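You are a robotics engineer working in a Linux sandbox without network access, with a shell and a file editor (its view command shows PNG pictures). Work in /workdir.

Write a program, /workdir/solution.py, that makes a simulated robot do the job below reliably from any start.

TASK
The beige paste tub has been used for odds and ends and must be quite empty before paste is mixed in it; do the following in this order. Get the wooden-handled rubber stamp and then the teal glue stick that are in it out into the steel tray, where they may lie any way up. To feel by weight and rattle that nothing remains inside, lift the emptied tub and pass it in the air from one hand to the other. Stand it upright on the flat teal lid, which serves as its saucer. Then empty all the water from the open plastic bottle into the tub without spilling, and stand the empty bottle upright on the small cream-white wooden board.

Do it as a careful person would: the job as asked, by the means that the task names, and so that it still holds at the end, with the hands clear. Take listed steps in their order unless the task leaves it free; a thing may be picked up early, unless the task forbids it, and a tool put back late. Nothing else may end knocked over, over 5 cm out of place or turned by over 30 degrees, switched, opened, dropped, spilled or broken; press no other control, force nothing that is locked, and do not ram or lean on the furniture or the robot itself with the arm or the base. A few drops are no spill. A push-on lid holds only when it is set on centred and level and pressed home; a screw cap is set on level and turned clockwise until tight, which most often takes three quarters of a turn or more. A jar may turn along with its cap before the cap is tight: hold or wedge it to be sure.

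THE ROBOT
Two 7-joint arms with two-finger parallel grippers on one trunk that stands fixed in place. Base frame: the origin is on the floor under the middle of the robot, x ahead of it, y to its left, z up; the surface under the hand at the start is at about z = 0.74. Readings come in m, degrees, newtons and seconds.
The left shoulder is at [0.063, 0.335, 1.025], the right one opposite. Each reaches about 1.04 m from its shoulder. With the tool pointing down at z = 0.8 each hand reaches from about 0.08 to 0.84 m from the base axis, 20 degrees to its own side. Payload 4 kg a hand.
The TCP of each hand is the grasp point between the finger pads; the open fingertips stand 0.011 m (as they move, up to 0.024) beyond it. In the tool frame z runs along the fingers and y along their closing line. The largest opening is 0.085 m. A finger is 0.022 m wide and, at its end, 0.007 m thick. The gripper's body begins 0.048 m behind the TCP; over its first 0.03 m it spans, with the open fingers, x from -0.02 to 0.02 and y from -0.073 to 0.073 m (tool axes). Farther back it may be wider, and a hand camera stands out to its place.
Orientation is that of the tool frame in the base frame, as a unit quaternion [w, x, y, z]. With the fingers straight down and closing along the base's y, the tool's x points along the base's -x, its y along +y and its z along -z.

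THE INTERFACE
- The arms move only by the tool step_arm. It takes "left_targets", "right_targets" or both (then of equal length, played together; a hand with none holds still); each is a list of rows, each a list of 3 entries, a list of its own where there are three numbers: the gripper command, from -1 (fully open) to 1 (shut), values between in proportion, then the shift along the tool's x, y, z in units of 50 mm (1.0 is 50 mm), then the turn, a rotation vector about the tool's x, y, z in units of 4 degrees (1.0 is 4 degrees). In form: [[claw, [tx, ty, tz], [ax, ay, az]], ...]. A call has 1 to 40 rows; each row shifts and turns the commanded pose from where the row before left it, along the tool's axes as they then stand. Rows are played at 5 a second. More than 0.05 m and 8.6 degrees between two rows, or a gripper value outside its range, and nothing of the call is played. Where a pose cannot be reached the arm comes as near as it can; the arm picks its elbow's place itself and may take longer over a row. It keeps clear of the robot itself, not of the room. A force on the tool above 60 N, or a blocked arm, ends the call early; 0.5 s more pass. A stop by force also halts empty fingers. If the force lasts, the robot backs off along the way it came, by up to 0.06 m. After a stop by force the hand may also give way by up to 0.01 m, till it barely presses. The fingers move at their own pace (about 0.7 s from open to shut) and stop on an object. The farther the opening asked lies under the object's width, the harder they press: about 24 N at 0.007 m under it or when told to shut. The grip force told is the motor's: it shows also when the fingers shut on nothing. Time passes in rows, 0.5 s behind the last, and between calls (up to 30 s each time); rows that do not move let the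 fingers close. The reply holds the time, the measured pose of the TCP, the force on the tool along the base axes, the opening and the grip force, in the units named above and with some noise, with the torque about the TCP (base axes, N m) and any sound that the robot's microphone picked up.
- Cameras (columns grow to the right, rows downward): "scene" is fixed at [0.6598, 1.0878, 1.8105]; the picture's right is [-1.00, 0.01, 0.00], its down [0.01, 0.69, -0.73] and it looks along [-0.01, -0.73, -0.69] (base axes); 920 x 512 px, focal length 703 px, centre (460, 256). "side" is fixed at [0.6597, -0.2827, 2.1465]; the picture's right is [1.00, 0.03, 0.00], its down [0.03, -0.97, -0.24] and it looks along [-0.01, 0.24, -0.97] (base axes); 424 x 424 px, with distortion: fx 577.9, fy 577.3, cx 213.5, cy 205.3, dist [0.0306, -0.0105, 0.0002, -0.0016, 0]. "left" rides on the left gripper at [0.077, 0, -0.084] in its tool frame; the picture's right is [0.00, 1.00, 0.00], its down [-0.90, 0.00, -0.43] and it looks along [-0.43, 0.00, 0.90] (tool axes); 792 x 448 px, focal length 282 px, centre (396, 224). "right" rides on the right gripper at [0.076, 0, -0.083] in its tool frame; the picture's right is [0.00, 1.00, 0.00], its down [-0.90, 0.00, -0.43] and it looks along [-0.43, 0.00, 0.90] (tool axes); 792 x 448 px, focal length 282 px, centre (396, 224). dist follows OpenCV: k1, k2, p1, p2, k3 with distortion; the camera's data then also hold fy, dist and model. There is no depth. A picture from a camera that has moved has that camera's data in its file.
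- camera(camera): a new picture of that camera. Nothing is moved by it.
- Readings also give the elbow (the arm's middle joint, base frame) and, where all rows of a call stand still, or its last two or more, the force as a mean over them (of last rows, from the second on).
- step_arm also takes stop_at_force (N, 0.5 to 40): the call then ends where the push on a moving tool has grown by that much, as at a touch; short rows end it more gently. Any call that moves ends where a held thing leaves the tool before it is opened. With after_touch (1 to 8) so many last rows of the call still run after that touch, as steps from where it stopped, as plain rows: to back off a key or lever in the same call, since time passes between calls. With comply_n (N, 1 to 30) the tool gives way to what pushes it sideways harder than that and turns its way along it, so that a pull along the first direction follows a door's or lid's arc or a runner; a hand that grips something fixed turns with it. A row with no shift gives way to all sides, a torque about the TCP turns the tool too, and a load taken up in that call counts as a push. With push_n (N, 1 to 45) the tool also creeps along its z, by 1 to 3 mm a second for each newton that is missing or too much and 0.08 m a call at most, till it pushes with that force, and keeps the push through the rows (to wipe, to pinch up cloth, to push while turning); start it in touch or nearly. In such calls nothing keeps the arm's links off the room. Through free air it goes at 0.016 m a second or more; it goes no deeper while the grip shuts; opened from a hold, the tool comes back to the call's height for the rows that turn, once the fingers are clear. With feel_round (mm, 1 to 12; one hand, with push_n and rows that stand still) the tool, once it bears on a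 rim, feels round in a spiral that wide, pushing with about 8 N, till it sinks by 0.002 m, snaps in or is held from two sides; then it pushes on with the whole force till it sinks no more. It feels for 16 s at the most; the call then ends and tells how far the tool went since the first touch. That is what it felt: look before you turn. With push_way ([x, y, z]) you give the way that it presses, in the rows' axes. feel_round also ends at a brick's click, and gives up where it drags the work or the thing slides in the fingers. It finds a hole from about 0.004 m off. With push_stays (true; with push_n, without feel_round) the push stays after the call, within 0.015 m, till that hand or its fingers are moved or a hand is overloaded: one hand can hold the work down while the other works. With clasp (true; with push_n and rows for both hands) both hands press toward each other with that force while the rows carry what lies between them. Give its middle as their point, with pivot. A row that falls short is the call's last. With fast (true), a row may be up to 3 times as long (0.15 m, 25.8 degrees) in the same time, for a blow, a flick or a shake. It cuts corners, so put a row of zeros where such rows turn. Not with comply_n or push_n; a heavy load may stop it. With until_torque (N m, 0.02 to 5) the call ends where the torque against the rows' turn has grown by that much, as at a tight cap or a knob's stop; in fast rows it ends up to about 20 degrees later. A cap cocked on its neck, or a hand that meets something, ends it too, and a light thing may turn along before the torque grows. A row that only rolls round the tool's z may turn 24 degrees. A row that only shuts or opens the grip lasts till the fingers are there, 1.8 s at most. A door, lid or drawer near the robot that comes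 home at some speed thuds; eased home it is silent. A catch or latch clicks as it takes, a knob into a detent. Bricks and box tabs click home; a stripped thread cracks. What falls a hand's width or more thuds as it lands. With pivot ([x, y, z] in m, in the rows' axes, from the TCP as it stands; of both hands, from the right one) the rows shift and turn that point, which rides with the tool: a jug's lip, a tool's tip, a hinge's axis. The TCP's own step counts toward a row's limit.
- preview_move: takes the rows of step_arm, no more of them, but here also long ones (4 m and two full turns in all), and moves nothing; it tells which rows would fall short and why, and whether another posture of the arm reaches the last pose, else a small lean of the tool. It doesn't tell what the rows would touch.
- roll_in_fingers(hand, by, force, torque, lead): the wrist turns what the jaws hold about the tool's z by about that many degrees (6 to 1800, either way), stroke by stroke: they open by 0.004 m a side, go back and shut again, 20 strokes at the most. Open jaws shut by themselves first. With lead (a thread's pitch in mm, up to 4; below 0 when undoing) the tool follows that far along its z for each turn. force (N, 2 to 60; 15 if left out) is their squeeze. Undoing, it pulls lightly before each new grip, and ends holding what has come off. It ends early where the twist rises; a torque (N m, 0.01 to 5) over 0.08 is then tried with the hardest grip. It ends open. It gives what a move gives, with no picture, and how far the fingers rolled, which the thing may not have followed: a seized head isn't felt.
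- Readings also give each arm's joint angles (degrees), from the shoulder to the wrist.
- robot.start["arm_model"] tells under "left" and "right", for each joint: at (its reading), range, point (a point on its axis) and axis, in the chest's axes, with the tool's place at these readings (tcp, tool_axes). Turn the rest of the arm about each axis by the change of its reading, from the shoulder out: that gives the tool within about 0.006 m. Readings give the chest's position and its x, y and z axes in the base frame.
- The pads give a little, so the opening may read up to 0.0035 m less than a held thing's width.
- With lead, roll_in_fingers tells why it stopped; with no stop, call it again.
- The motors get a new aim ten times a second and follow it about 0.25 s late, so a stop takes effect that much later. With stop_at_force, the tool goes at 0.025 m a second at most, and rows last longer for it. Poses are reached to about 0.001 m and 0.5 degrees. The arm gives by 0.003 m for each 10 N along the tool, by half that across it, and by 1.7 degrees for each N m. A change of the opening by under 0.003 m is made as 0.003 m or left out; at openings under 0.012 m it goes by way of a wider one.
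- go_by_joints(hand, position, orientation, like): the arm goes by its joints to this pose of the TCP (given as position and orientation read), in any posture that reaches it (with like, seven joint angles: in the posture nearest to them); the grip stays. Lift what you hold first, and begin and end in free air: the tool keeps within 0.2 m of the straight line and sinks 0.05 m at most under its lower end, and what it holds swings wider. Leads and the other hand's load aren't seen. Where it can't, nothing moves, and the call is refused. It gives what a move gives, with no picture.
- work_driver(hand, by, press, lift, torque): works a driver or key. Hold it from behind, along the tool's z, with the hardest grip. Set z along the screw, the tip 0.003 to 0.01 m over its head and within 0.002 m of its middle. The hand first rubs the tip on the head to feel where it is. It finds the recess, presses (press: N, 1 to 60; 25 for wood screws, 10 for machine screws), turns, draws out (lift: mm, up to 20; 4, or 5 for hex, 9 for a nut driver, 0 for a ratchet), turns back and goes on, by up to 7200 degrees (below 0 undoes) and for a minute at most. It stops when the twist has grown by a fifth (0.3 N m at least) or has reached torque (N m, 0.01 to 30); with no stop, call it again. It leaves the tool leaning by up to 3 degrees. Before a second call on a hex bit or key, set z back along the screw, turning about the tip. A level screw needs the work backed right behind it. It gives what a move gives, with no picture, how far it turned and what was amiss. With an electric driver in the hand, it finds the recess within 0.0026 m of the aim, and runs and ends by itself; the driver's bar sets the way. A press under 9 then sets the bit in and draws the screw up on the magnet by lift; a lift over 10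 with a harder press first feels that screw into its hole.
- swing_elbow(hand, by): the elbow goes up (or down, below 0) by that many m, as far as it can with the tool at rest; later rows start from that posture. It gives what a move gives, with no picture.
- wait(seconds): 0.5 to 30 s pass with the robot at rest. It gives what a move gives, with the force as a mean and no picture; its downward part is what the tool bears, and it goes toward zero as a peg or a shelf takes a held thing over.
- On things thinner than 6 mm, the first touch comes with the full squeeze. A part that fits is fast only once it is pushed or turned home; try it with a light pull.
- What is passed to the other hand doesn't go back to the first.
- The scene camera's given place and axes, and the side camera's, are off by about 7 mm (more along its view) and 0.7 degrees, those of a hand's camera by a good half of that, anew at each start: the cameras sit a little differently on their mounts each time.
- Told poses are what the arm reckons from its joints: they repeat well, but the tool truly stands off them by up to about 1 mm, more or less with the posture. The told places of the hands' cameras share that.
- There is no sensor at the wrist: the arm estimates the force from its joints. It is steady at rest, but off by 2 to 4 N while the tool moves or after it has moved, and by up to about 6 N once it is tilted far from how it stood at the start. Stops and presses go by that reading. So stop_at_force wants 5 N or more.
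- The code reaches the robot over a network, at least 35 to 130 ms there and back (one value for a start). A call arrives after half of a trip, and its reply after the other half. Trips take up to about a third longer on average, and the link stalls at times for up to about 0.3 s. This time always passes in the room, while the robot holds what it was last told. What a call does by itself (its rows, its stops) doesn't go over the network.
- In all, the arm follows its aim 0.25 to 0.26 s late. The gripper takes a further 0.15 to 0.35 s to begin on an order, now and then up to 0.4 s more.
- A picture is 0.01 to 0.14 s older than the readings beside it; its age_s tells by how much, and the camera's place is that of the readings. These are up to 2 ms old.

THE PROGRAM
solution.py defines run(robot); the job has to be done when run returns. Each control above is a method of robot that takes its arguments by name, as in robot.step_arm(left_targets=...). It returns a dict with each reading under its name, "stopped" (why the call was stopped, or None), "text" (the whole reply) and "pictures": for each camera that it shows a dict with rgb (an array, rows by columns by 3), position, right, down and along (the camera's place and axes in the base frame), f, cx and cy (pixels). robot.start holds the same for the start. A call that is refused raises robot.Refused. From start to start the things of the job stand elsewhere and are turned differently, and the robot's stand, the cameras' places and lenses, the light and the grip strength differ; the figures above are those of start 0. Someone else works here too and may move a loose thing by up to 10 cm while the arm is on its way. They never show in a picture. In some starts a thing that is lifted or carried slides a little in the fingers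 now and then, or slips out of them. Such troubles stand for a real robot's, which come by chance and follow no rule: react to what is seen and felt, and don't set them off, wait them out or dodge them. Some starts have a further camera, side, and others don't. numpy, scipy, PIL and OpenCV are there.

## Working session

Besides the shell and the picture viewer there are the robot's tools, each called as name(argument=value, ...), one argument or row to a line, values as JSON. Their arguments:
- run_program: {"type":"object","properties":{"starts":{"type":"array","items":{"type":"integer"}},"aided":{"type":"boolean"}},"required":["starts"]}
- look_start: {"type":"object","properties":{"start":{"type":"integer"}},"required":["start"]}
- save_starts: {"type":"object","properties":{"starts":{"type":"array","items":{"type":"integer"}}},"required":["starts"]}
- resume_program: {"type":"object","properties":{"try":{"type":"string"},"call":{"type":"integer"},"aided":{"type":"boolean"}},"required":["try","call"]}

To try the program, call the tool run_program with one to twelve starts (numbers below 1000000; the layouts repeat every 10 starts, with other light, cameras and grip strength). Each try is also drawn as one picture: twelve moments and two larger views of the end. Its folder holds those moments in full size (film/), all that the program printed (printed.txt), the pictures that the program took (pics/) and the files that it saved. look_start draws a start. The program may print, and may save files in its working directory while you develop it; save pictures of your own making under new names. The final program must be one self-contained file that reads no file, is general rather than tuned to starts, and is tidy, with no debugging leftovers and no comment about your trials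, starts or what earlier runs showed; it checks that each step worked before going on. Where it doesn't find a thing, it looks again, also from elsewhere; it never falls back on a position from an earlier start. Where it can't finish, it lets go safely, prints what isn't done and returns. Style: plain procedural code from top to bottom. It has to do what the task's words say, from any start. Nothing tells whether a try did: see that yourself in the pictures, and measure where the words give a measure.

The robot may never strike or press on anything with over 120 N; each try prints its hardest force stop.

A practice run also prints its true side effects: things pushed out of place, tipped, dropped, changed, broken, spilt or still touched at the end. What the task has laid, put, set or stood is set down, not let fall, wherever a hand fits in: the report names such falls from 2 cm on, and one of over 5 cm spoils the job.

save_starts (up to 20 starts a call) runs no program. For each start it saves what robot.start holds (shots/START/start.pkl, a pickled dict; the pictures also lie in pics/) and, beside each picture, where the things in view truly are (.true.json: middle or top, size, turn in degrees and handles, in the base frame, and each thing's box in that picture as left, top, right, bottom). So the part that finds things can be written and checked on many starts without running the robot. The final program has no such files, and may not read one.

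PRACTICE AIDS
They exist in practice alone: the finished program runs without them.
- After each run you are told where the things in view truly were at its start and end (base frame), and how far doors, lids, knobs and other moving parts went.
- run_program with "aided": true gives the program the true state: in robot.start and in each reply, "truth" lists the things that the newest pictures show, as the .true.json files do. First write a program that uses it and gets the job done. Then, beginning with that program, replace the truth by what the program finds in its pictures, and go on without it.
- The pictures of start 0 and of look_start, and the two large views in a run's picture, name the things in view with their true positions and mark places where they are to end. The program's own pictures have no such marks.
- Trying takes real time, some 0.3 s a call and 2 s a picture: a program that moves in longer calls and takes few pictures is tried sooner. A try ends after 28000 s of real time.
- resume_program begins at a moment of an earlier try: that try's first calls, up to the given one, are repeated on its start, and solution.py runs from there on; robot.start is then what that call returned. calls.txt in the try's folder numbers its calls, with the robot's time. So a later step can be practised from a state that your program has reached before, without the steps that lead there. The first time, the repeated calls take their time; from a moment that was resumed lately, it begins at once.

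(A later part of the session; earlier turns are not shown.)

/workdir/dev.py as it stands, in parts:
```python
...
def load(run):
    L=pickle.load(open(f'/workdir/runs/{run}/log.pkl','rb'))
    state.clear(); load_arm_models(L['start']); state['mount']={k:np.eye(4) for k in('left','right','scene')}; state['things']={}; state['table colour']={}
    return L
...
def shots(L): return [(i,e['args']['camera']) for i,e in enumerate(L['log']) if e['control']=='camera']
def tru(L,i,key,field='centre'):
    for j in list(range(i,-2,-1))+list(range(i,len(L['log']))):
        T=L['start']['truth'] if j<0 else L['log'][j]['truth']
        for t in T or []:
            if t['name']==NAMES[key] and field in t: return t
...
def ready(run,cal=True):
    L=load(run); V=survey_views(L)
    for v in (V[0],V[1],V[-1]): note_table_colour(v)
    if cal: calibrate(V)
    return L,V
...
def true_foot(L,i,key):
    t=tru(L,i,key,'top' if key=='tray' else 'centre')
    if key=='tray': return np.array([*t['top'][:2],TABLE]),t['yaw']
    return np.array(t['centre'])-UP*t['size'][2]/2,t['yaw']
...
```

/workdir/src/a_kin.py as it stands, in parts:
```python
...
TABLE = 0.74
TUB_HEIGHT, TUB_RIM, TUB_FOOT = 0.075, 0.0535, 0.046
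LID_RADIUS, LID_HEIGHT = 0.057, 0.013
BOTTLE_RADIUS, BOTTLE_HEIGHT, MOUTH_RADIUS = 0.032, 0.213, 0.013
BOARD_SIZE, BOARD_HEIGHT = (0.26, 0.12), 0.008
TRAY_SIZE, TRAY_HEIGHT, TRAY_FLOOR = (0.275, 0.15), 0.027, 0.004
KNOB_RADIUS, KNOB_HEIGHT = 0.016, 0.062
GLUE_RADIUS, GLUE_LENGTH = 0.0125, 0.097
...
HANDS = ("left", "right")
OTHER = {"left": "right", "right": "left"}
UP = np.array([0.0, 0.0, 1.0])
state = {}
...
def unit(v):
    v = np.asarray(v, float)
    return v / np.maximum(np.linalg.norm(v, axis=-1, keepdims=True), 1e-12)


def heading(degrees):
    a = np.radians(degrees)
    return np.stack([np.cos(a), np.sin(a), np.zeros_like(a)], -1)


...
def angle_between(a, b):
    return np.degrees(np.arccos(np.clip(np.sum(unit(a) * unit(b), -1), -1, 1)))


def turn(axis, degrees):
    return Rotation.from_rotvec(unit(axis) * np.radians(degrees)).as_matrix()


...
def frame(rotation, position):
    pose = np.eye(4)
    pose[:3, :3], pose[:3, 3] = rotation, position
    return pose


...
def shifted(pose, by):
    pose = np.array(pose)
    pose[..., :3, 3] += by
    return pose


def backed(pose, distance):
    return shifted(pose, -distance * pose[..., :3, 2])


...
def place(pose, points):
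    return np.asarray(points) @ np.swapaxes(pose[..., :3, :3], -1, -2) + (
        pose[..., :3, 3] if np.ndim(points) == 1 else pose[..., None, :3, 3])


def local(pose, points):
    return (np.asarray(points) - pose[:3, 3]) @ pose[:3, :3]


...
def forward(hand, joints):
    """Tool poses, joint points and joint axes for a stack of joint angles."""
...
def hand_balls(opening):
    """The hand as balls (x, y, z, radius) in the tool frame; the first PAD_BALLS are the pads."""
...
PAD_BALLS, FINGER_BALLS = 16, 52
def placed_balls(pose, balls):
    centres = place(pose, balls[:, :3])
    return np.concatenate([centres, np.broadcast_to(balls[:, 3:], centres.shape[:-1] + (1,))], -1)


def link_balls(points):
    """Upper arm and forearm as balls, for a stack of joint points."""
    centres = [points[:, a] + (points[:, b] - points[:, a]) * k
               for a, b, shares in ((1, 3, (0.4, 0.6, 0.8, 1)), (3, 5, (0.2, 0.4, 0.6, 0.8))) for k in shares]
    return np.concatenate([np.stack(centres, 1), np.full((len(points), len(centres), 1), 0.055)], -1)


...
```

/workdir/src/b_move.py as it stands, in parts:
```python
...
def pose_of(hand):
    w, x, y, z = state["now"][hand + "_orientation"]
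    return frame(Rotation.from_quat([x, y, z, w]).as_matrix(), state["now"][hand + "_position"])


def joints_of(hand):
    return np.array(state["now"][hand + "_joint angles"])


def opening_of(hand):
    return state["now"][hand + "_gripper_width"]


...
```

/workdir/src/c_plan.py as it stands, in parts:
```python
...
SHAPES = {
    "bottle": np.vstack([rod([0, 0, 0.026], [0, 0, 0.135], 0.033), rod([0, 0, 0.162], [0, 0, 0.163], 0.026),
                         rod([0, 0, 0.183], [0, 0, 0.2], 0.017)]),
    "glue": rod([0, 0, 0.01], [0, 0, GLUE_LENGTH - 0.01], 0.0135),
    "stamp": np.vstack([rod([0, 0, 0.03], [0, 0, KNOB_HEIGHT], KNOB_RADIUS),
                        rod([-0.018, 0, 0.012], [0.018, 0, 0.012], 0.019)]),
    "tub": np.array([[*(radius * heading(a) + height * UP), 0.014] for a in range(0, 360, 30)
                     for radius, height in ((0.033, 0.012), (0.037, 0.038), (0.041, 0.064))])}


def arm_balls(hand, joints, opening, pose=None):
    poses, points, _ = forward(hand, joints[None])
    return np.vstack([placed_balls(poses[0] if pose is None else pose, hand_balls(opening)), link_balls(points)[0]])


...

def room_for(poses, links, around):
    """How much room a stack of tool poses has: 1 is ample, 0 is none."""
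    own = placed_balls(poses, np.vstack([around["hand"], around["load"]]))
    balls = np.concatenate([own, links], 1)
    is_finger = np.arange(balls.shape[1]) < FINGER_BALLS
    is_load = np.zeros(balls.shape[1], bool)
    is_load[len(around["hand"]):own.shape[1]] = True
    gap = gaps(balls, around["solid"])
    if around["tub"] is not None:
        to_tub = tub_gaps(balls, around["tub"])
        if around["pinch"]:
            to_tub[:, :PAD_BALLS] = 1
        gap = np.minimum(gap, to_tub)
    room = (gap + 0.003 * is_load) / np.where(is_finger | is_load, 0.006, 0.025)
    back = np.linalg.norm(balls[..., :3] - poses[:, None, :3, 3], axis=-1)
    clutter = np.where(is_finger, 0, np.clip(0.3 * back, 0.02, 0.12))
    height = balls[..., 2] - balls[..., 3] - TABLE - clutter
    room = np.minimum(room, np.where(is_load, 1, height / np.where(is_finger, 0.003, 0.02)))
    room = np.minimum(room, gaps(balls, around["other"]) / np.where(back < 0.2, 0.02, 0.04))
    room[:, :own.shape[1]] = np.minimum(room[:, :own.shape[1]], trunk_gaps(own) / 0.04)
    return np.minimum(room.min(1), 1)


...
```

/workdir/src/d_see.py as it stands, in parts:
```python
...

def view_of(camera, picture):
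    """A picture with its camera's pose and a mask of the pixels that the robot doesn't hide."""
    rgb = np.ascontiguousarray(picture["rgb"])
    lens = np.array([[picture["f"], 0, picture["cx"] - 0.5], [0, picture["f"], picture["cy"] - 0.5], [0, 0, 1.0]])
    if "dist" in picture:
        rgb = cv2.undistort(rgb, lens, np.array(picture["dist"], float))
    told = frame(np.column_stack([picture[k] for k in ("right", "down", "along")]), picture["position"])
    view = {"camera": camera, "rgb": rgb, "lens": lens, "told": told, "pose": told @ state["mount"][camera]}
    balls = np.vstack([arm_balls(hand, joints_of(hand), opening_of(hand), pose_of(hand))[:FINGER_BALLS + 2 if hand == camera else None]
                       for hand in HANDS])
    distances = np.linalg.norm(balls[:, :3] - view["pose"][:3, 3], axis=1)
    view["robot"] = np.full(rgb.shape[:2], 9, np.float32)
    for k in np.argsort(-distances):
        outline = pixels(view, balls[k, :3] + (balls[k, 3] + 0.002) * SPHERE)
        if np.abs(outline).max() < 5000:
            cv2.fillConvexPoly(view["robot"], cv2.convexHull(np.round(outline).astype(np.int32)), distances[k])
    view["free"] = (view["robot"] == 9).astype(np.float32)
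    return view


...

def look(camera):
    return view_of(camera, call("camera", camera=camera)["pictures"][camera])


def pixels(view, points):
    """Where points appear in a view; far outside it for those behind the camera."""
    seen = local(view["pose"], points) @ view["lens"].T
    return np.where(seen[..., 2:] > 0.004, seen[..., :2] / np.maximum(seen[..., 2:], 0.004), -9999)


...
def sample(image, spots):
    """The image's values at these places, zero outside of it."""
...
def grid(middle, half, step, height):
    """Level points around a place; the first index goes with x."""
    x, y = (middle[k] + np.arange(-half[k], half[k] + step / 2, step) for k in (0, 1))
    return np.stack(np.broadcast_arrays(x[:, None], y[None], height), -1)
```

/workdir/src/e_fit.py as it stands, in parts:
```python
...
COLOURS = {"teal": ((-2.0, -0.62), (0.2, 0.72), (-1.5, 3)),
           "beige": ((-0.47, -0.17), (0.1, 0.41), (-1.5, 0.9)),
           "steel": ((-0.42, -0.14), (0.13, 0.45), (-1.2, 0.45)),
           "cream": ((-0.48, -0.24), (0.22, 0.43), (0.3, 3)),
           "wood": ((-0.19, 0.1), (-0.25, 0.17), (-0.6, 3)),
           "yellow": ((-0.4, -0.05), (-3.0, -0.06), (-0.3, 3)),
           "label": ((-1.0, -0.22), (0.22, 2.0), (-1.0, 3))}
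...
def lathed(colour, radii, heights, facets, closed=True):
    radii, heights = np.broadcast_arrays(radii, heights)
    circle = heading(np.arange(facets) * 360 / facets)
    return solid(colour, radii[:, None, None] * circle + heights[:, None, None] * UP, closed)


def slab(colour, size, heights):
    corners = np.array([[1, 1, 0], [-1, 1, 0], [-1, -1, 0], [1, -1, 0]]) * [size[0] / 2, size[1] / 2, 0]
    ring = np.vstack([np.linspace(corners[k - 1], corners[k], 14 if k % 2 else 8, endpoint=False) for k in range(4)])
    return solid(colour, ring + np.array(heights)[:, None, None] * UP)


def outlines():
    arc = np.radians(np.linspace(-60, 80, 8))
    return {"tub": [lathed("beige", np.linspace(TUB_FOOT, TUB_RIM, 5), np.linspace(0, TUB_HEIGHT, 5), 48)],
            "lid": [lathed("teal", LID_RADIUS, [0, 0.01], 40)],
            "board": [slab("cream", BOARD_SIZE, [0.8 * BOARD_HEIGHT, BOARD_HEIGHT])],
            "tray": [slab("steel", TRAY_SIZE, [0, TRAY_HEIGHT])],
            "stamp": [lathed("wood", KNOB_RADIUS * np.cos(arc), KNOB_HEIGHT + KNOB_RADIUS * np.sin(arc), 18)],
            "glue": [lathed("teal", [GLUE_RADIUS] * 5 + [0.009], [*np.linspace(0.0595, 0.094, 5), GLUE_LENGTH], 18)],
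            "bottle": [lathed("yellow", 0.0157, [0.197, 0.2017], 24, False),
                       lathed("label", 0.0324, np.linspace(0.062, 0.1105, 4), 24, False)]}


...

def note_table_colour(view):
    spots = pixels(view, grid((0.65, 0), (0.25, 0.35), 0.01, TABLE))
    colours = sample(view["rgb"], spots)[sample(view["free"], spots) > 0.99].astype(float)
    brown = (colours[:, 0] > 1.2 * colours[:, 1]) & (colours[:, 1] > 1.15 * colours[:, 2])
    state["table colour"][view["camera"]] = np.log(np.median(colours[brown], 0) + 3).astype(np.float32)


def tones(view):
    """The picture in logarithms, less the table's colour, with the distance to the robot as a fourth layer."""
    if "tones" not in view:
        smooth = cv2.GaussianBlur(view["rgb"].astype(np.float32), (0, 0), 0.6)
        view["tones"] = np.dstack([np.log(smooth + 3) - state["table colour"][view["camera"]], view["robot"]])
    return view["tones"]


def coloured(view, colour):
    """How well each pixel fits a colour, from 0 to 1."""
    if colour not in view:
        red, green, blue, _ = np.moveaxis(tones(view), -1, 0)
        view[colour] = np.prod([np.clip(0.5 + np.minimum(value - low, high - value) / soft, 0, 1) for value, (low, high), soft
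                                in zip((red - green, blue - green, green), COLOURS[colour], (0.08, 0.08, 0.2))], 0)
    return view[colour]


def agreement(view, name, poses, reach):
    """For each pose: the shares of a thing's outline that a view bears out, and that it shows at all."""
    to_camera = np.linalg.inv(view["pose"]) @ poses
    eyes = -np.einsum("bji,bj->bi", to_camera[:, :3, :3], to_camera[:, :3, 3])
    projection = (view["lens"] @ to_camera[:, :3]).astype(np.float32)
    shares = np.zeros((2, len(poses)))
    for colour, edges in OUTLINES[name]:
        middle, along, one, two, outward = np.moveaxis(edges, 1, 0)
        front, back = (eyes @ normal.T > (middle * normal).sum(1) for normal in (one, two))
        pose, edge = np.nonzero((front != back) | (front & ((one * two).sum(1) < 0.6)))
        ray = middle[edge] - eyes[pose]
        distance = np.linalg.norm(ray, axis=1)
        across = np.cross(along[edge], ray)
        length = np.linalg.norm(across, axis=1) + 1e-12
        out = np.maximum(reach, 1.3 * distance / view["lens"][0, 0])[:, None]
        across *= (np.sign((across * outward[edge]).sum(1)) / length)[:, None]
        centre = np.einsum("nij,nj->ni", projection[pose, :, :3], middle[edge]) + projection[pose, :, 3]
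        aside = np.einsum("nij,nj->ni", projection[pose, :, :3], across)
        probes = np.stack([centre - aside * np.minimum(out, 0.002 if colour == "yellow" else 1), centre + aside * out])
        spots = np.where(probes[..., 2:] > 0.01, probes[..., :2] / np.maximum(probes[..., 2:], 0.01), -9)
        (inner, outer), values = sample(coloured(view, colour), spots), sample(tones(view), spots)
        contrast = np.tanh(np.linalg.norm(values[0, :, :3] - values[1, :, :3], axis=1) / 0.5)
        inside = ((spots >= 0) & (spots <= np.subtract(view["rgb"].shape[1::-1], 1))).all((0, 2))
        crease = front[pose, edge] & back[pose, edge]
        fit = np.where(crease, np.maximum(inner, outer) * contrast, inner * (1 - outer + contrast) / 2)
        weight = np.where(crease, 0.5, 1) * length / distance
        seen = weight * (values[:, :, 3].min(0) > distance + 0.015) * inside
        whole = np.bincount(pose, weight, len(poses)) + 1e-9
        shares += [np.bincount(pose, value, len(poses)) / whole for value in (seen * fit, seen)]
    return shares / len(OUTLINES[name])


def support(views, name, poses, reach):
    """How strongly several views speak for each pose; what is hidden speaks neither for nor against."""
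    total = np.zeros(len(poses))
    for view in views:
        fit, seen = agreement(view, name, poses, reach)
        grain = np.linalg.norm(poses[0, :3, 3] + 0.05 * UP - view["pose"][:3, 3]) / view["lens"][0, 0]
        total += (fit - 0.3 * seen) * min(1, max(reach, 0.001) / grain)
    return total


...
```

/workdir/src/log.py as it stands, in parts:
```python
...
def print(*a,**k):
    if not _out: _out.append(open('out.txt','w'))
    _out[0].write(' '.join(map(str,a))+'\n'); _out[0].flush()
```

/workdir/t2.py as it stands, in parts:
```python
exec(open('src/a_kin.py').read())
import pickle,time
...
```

View /workdir/v/a.png

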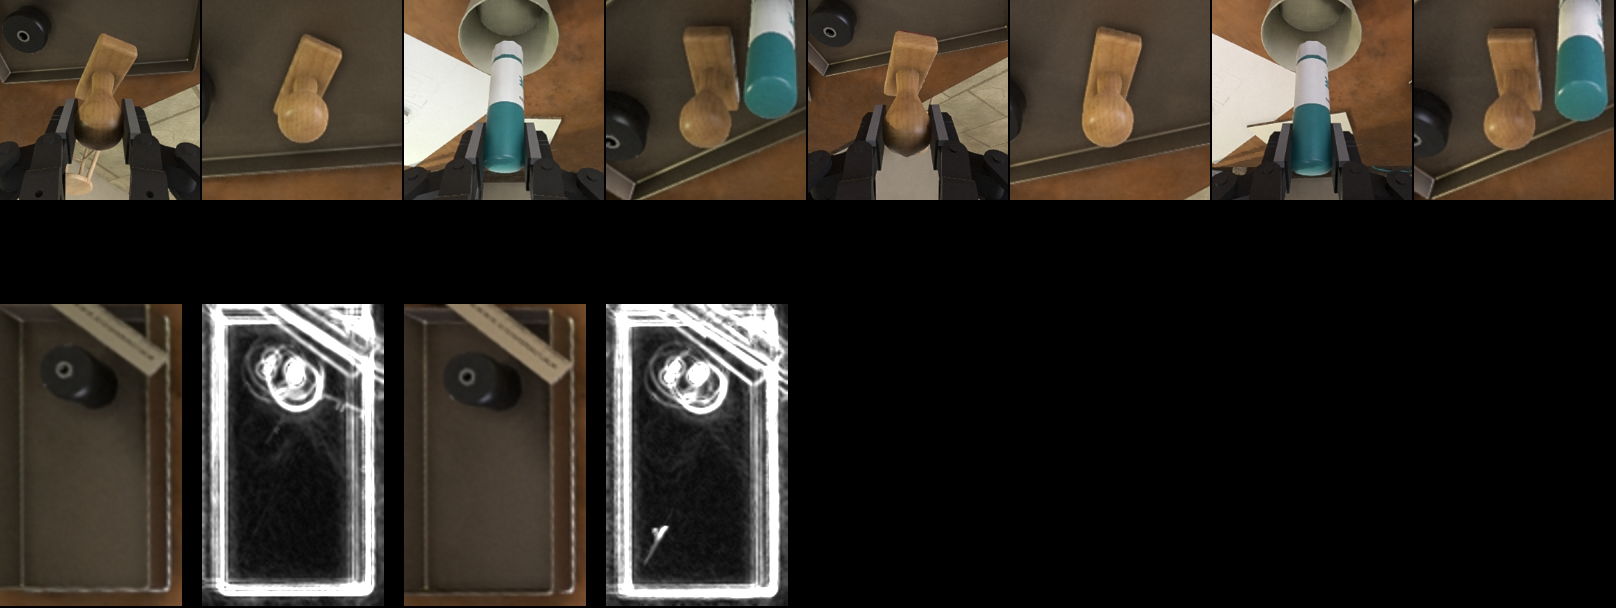

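```bash
cd /workdir && python - <<'E'
s=open('src/d_see.py').read()
a=s.index('def view_of('); b=s.index('def look(')
s=s[:a]+'''CAMERAS = HANDS + ("scene",)
SPHERE = unit([v for v in itertools.product((-1, 0, 1), repeat=3) if any(v)])


def view_of(camera, picture):
    """A picture with its camera's pose, and what the robot hides of it."""
    rgb = np.ascontiguousarray(picture["rgb"])
    lens = np.array([[picture["f"], 0, picture["cx"] - 0.5], [0, picture["f"], picture["cy"] - 0.5], [0, 0, 1.0]])
    if "dist" in picture:
        rgb = cv2.undistort(rgb, lens, np.array(picture["dist"], float))
    told = frame(np.column_stack([picture[k] for k in ("right", "down", "along")]), picture["position"])
    view = {"camera": camera, "rgb": rgb, "lens": lens, "told": told, "pose": told @ state["mount"][camera]}
    balls = np.vstack([arm_balls(hand)[:FINGER_BALLS + 2 if hand == camera else None] for hand in HANDS])
    view["robot"] = depth_of(view, balls + [0, 0, 0, 0.002]) - 0.015
    view["free"] = (view["robot"] > 8).astype(np.float32)
    return view


def depth_of(view, balls):
    """For each pixel, how far off the nearest of these balls is."""
    distances = np.linalg.norm(balls[:, :3] - view["pose"][:3, 3], axis=1)
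    outlines = pixels(view, balls[:, None, :3] + balls[:, None, 3:] * SPHERE)
    depth = np.full(view["rgb"].shape[:2], 9, np.float32)
    for k in np.argsort(-distances):
        if np.abs(outlines[k]).max() < 5000:
            cv2.fillConvexPoly(depth, cv2.convexHull(np.round(outlines[k]).astype(np.int32)), distances[k])
    return depth


'''+s[b:]
s=s.replace('''def pixels(view, points):''','''def look_all():
    return [look(camera) for camera in CAMERAS]


def pixels(view, points):''')
open('src/d_see.py','w').write(s)

s=open('src/c_plan.py').read()
a=s.index('def arm_balls('); b=s.index('def room_for(')
s=s[:a]+'''def arm_balls(hand):
    links = link_balls(forward(hand, joints_of(hand)[None])[1])[0]
    return np.vstack([placed_balls(pose_of(hand), hand_balls(opening_of(hand))), links])


def thing_balls(skip):
    return np.vstack([placed_balls(pose, SHAPES[name]) for name, pose in state["things"].items()
                      if name in SHAPES and name not in skip] + [[0, 0, 0, 0.1]])


def surroundings(hand, opening=None, skip=(), load=None, other=None, pinch=False):
    """What a moving hand has to keep clear of. A load is a thing's name and its pose in the tool frame."""
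    load = load or state["held"].get(hand)
    skip = [*skip, load and load[0]]
    return {"hand": hand_balls(opening_of(hand) if opening is None else opening),
            "load": placed_balls(load[1], SHAPES[load[0]]) if load else np.zeros((0, 4)),
            "other": arm_balls(OTHER[hand]) if other is None else other,
            "solid": thing_balls(skip + ["tub"]), "pinch": pinch,
            "tub": None if "tub" in skip else state["things"].get("tub")}


'''+s[b:]
s=s.replace('''    "tub": np.array([[*(radius * heading(a) + height * UP), 0.014] for a in range(0, 360, 30)
                     for radius, height in ((0.033, 0.012), (0.037, 0.038), (0.041, 0.064))])}''','''    "tub": np.array([[*(radius * heading(a) + height * UP), 0.014] for a in range(0, 360, 30) for radius, height
                     in ((0.013, 0.012), (0.034, 0.012), (0.038, 0.038), (0.041, 0.064))])}''')
open('src/c_plan.py','w').write(s)

s=open('src/e_fit.py').read()
s=s.replace('''           "yellow":''','''           "lit wood": ((-0.2, -0.04), (-0.1, 0.17), (-0.1, 3)),
           "table": ((-0.1, 0.15), (-0.2, 0.12), (-0.7, 0.5)),
           "yellow":''')
a=s.index('def outlines('); b=s.index('def note_table_colour(')
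s=s[:a]+'''def ball(colour, radius, height):
    arc = np.radians(np.linspace(-80, 80, 9))
    return lathed(colour, radius * np.cos(arc), height + radius * np.sin(arc), 16)


OUTLINES = {
    "tub": [lathed("beige", np.linspace(TUB_FOOT, TUB_RIM, 5), np.linspace(0, TUB_HEIGHT, 5), 48)],
    "lid": [lathed("teal", LID_RADIUS, [0, 0.01], 40)],
    "board": [slab("cream", BOARD_SIZE, [0.8 * BOARD_HEIGHT, BOARD_HEIGHT])],
    "tray": [slab("steel", TRAY_SIZE, [0, TRAY_HEIGHT])],
    "bottle": [lathed("label", BOTTLE_RADIUS, np.linspace(0.062, 0.1105, 4), 24, False),
               lathed("yellow", 0.0157, [0.197, 0.2017], 24, False)],
    "stamp": [ball("wood", KNOB_RADIUS, KNOB_HEIGHT), slab("wood", STAMP_SIZE, [0.004, 0.018])],
    "glue": [lathed("teal", [GLUE_RADIUS] * 5 + [0.009], [*np.linspace(0.0595, 0.094, 5), GLUE_LENGTH], 18),
             lathed("label", GLUE_RADIUS, np.linspace(0.002, 0.0595, 6), 18, False)],
    "stamp head": [ball("wood", KNOB_RADIUS, 0)],
    "glue head": [ball("teal", 0.015, 0)]}

# For the small things: how high on its axis the head is, and the colour that gives it away.
HEADS = {"stamp": (KNOB_HEIGHT, "lit wood"), "glue": (0.079, "teal")}


'''+s[b:]
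a=s.index('def tones('); b=s.index('def agreement(')
s=s[:a]+'''def tones(view):
    """The picture in logarithms, less the table's colour."""
    if "tones" not in view:
        smooth = cv2.GaussianBlur(view["rgb"].astype(np.float32), (0, 0), 0.6)
        view["tones"] = np.log(smooth + 3) - state["table colour"][view["camera"]]
    return view["tones"]


def coloured(view, colour):
    """How well each pixel fits a colour, from 0 to 1."""
    if colour not in view:
        red, green, blue = np.moveaxis(tones(view), -1, 0)
        ranges = zip((red - green, blue - green, green), COLOURS[colour], (0.08, 0.08, 0.2))
        view[colour] = np.prod([np.clip(0.5 + np.minimum(value - low, high - value) / soft, 0, 1)
                                for value, (low, high), soft in ranges], 0)
    return view[colour]


def layers(view, name):
    """The tones, and as a fourth layer how far each pixel sees before something other than this thing."""
    if ("layers", name) not in view:
        clear = np.minimum(view["robot"], depth_of(view, thing_balls([name.split()[0]]) * [1, 1, 1, 0.85]) + 0.01)
        clear[[0, -1]] = clear[:, [0, -1]] = 0
        view["layers", name] = np.dstack([tones(view), cv2.erode(clear, np.ones((3, 3)))])
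    return view["layers", name]


def share_of(views, colour, points):
    """How much of this colour the views show at these points; the last but one index is pooled."""
    shown, seen = 0, 0.5
    for view in views:
        both = sample(np.dstack([coloured(view, colour) * view["free"], view["free"]]), pixels(view, points))
        shown, seen = shown + both[..., 0].sum(-1), seen + both[..., 1].sum(-1)
    return shown / seen


'''+s[b:]
s=s.replace('sample(tones(view), spots)\n','sample(layers(view, name), spots)\n')
s=s.replace('''        inside = ((spots >= 0) & (spots <= np.subtract(view["rgb"].shape[1::-1], 1))).all((0, 2))\n''','').replace('> distance + 0.015) * inside','> distance)')
a=s.index('def support(')
s=s[:a]+'''def weighed(views, name, poses, reach):
    """The agreement of several views, each counting by how finely it shows the thing."""
    grains = [np.linalg.norm(poses[0, :3, 3] + 0.05 * UP - view["pose"][:3, 3]) / view["lens"][0, 0] for view in views]
    return np.array([agreement(view, name, poses, reach) * min(1, max(reach, 0.001) / grain) ** 2
                     for view, grain in zip(views, grains)])


def support(views, name, poses, reach=0.0015):
    """How strongly the views speak for each pose; what is hidden speaks neither for nor against."""
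    parts = np.array_split(np.asarray(poses), len(poses) // 1000 + 1)
    return np.concatenate([[1, -0.3] @ weighed(views, name, part, reach).sum(0) for part in parts])


def match(views, name, pose):
    """How well the views bear out a pose, from 0 to 1."""
    fit, seen = weighed(views, name, pose[None], 0.0015).sum(0)[:, 0]
    return fit / (seen + 0.06)


def fit_pose(views, name, pose, spread, pivot=None, tries=2):
    """The pose near this one that the views bear out best.

    The spread is how far to search, in m and degrees along and about the pivot's axes."""
    pivot = frame(np.eye(3), middle_of(name, pose)) if pivot is None else pivot
    spread = np.array(spread, float)
    random = np.random.default_rng(0)
    results = []
    for wide in np.linspace(1, 0.5, tries):
        mean, cover = np.zeros(6), wide ** 2 * np.eye(6)
        for reach in np.geomspace(np.clip(wide * spread[:3].max() / 2, 0.002, 0.008), 0.0006, 9):
            values = random.multivariate_normal(mean, cover, 35 * np.count_nonzero(spread) + 30) * (spread > 0)
            changes = np.tile(np.eye(4), (len(values), 1, 1))
            changes[:, :3, 3] = values[:, :3] * spread[:3]
            changes[:, :3, :3] = Rotation.from_rotvec(values[:, 3:] * spread[3:], degrees=True).as_matrix()
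            poses = pivot @ changes @ np.linalg.inv(pivot) @ pose
            scores = support(views, name, poses, reach) - 0.003 * (values ** 2).sum(1)
            best = np.argsort(-scores)[:len(values) // 8]
            mean, cover = values[best].mean(0), 0.2 * cover + 0.8 * np.cov(values[best].T)
        results.append((scores[best[0]], poses[best[0]]))
    return max(results, key=lambda result: result[0])[1]


def middle_of(name, pose):
    """The head of a small thing, the middle of the foot of any other."""
    return place(pose, UP * HEADS.get(name, [0])[0])


def peaks(poses, scores, apart):
    """The three best poses that lie some way apart."""
    for _ in range(3):
        best = poses[np.argmax(scores)]
        scores = np.where(np.linalg.norm(poses[:, :3, 3] - best[:3, 3], axis=1) < apart, -9, scores)
        yield best


def level_at(points):
    """The height of what a thing would stand on at these places."""
    level = np.full(np.shape(points)[:-1], TABLE)
    for name, size, height in (("lid", (0.09, 0.09), LID_HEIGHT), ("board", BOARD_SIZE, BOARD_HEIGHT),
                               ("tray", TRAY_SIZE, TRAY_FLOOR)):
        if name in state["things"]:
            on = (2 * np.abs(local(state["things"][name], points)[..., :2]) < size).all(-1)
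            level = np.where(on, TABLE + height, level)
    return level


def search_standing(views, name, middle, half):
    """Likely poses of a thing that stands upright somewhere in a patch."""
    oblong = name in ("board", "tray")
    step = 0.014 if oblong else 0.006 if name == "bottle" else 0.008
    feet = grid(middle, half, step, TABLE).reshape(-1, 3)
    if name in SHAPES:
        feet[:, 2] = level_at(feet)
    colour, edges = OUTLINES[name][0]
    share = share_of(views, colour, feet[:, None] + edges[::len(edges) // 12, 0] * [0.6, 0.6, 1])
    feet = feet[share >= min(0.35, 0.6 * share.max())]
    poses = np.concatenate([shifted(np.tile(frame(turn(UP, yaw), 0), (len(feet), 1, 1)), feet)
                            for yaw in range(0, 180, 6 if oblong else 180)])
    return [fit_pose(views, name, pose, [step, step, 0, 0, 0, 4 * oblong], tries=1)
            for pose in peaks(poses, support(views, name, poses, 0.6 * step), 3 * step)]


def search_loose(views, name, middle, half):
    """Likely poses of a small thing that may lie any way up: first its head is sought, then its turn."""
    height, colour = HEADS[name]
    heads = np.stack([grid(middle, half, 0.004, z) for z in TABLE + np.arange(0.012, 0.115, 0.005)]).reshape(-1, 1, 3)
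    heads = heads[np.argsort(-share_of(views, colour, heads))[:6000], 0]
    heads = shifted(np.tile(np.eye(4), (len(heads), 1, 1)), heads)
    turns = np.tile(np.eye(4), (4000, 1, 1))
    turns[:, :3, :3] = Rotation.random(len(turns), 0).as_matrix()
    found = []
    for head in peaks(heads, support(views, name + " head", heads, 0.004), 0.02):
        poses = backed(head @ turns, height)
        balls = placed_balls(poses, SHAPES[name])
        lowest = (balls[..., 2] - 0.7 * balls[..., 3]).min(1)
        poses = poses[np.argsort(np.abs(lowest - TABLE - 0.012))[:1200]]
        pose = poses[np.argmax(support(views, name, poses, 0.004) + 0.05 * poses[:, 2, 2])]
        found.append(fit_pose(views, name, pose, [0.003, 0.003, 0.004, 8, 8, 8]))
    return found


def find(name, views, anywhere=False):
    """Update a thing's pose from these views. Says whether they show it."""
    known = state["things"].get(name)
    poses = []
    if known is not None:
        spread = [0.003, 0.003, 0.003, 5, 5, 5] if name in HEADS else [0.004, 0.004, 0, 0, 0, 2 * (name in ("board", "tray"))]
        poses.append(fit_pose(views, name, known, spread))
    if not poses or match(views, name, poses[0]) < 0.6:
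        patch = ((0.65, 0), (0.45, 0.6)) if anywhere or known is None else (known[:2, 3], (0.14, 0.14))
        poses += (search_loose if name in HEADS else search_standing)(views, name, *patch)
    pose = poses[np.argmax(support(views, name, poses))]
    if match(views, name, pose) < 0.38:
        return False
    if name in ("board", "tray") and known is not None and pose[:3, 0] @ known[:3, 0] < 0:
        pose = pose @ frame(turn(UP, 180), 0)
    state["things"][name] = pose
    return True
'''
open('src/e_fit.py','w').write(s)
s=open('src/a_kin.py').read()
s=s.replace('KNOB_RADIUS, KNOB_HEIGHT = 0.016, 0.062','STAMP_SIZE, KNOB_RADIUS, KNOB_HEIGHT = (0.062, 0.032), 0.016, 0.062')
open('src/a_kin.py','w').write(s)
E
sed -i "s/state\['table colour'\]={}/state['table colour']={}; state['held']={}/" dev.py
cat > t17.py <<'E'
from dev import *
import time
def err(L,i,name,V):
    p=state['things'].get(name)
    if name in HEADS:
        t=tru(L,i,name); c=np.array(t['centre']); e=(place(p,UP*t['size'][2]/2)-c) if name=='glue' else middle_of(name,p)-t['handles'][0]
        x=f"{np.round(e*1000).astype(int).tolist()} {angle_between(p[:3,2],UP):.0f}/{t.get('tilt')}d"
    else: x=f"{np.round((p[:3,3]-true_foot(L,i,name)[0])*1000).astype(int).tolist()[:2]}"
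    return f"{name[:3]} {x} q{match(V,name,p):.2f}"
for run in sys.argv[1:]:
    L,V=ready(run); sh=shots(L); out=[]; th=state['things']; t=time.time()
    for name in ('lid','tray','board','tub','bottle'):
        out.append(err(L,-1,name,V) if find(name,V) else name+' NONE')
    out.append(f'{time.time()-t:.0f}s\n    '); t=time.time()
    for name in ('glue','stamp'):
        th[name]=th['tub']; out.append(err(L,-1,name,V) if find(name,V) else name+' NONE')
    out.append(f'{time.time()-t:.0f}s')
    for ks,names in (((4,),('tub','glue','stamp')),((5,6),('stamp',)),((7,),('glue',)),((11,12),('glue',))):
        W=[view(L,sh[k][0]) for k in ks]
        if ks[0]==7: th.pop('stamp')
        for name in names: out.append(err(L,sh[ks[-1]][0],name,W) if find(name,W) else name+' NONE')
    print(run[4:],' | '.join(out))
E
python t17.py 009_start{11..13} > o0.txt & python t17.py 009_start{14..16} > o1.txt; wait; cat o0.txt o1.txt
```

```text
start11 lid [0, 1] q0.95 | tra [0, -1] q0.69 | boa [0, 0] q0.81 | tub [0, 0] q0.83 | bot [-1, 0] q0.52 | 20s
     | glu [1, 1, 2] 6/5d q0.76 | sta [0, -1, 0] 8/6d q0.60 | 6s | tub [1, 2] q0.82 | glu [1, 0, 0] 4/5d q0.73 | sta [0, 2, 4] 5/6d q0.64 | sta [1, 0, 0] 7/6d q0.56 | glu [10, -43, -4] 45/0d q0.56 | glu [1, 1, 0] 2/0d q0.70
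start12 lid [0, 1] q0.90 | tra [2, -1] q0.73 | boa [1, 0] q0.95 | tub [1, 1] q0.83 | bot [1, 1] q0.62 | 22s
     | glu [1, 1, 1] 6/5d q0.77 | sta [1, 0, -1] 7/6d q0.63 | 13s | tub [2, 0] q0.67 | glu [2, -2, 0] 4/5d q0.76 | sta [2, -1, 0] 7/6d q0.67 | sta [-1, 1, 2] 5/6d q0.59 | glu [2, 0, 9] 14/0d q0.62 | glu [0, 1, 1] 1/0d q0.72
start13 lid [-1, -1] q0.92 | tra [-2, -2] q0.76 | boa [-3, -1] q0.86 | tub [-1, -1] q0.77 | bot [0, 0] q0.50 | 21s
     | glu [-1, 0, 1] 6/5d q0.73 | sta [-1, -2, 0] 17/6d q0.60 | 12s | tub [-1, -1] q0.76 | glu [-1, -3, 0] 4/5d q0.73 | sta [-2, -1, 4] 20/6d q0.61 | sta [-1, -1, 1] 33/6d q0.52 | glu [-1, -1, 5] 7/0d q0.67 | glu [0, -1, 2] 1/0d q0.67
start14 lid [-1, 0] q0.90 | tra [0, 1] q0.71 | boa [2, 2] q0.84 | tub [0, 1] q0.77 | bot [0, -1] q0.59 | 23s
     | glu [0, 1, 2] 7/5d q0.75 | sta [0, 1, 0] 20/6d q0.62 | 15s | tub [1, 3] q0.73 | glu [-1, 2, 1] 4/5d q0.74 | sta [-1, 4, 4] 21/6d q0.61 | sta [1, 1, -2] 28/6d q0.57 | glu [0, 2, 4] 4/0d q0.70 | glu [-1, 0, 0] 1/0d q0.67
start15 lid [0, -1] q0.94 | tra [0, -2] q0.79 | boa [-1, -1] q0.86 | tub [0, 0] q0.82 | bot [0, 1] q0.53 | 23s
     | glu [1, 0, 1] 7/5d q0.76 | sta [0, -1, 0] 16/6d q0.63 | 13s | tub [1, -1] q0.83 | glu [1, -2, 0] 4/5d q0.74 | sta [0, -1, 1] 19/6d q0.61 | sta [0, 0, 2] 5/6d q0.67 | glu [4, -23, -9] 38/0d q0.73 | glu [2, 1, 1] 2/0d q0.69
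start16 lid [1, 0] q0.94 | tra [2, -1] q0.68 | boa [2, -2] q0.74 | tub [1, -1] q0.82 | bot [-1, 0] q0.57 | 19s
     | glu [1, 0, 1] 7/5d q0.71 | sta [0, -1, 0] 15/6d q0.64 | 10s | tub [1, -1] q0.83 | glu [2, -2, -2] 5/5d q0.75 | sta [0, 0, 4] 16/6d q0.67 | sta [0, 1, 0] 6/6d q0.59 | glu [2, -1, 0] 3/0d q0.72 | glu [0, 1, 2] 1/0d q0.72
```

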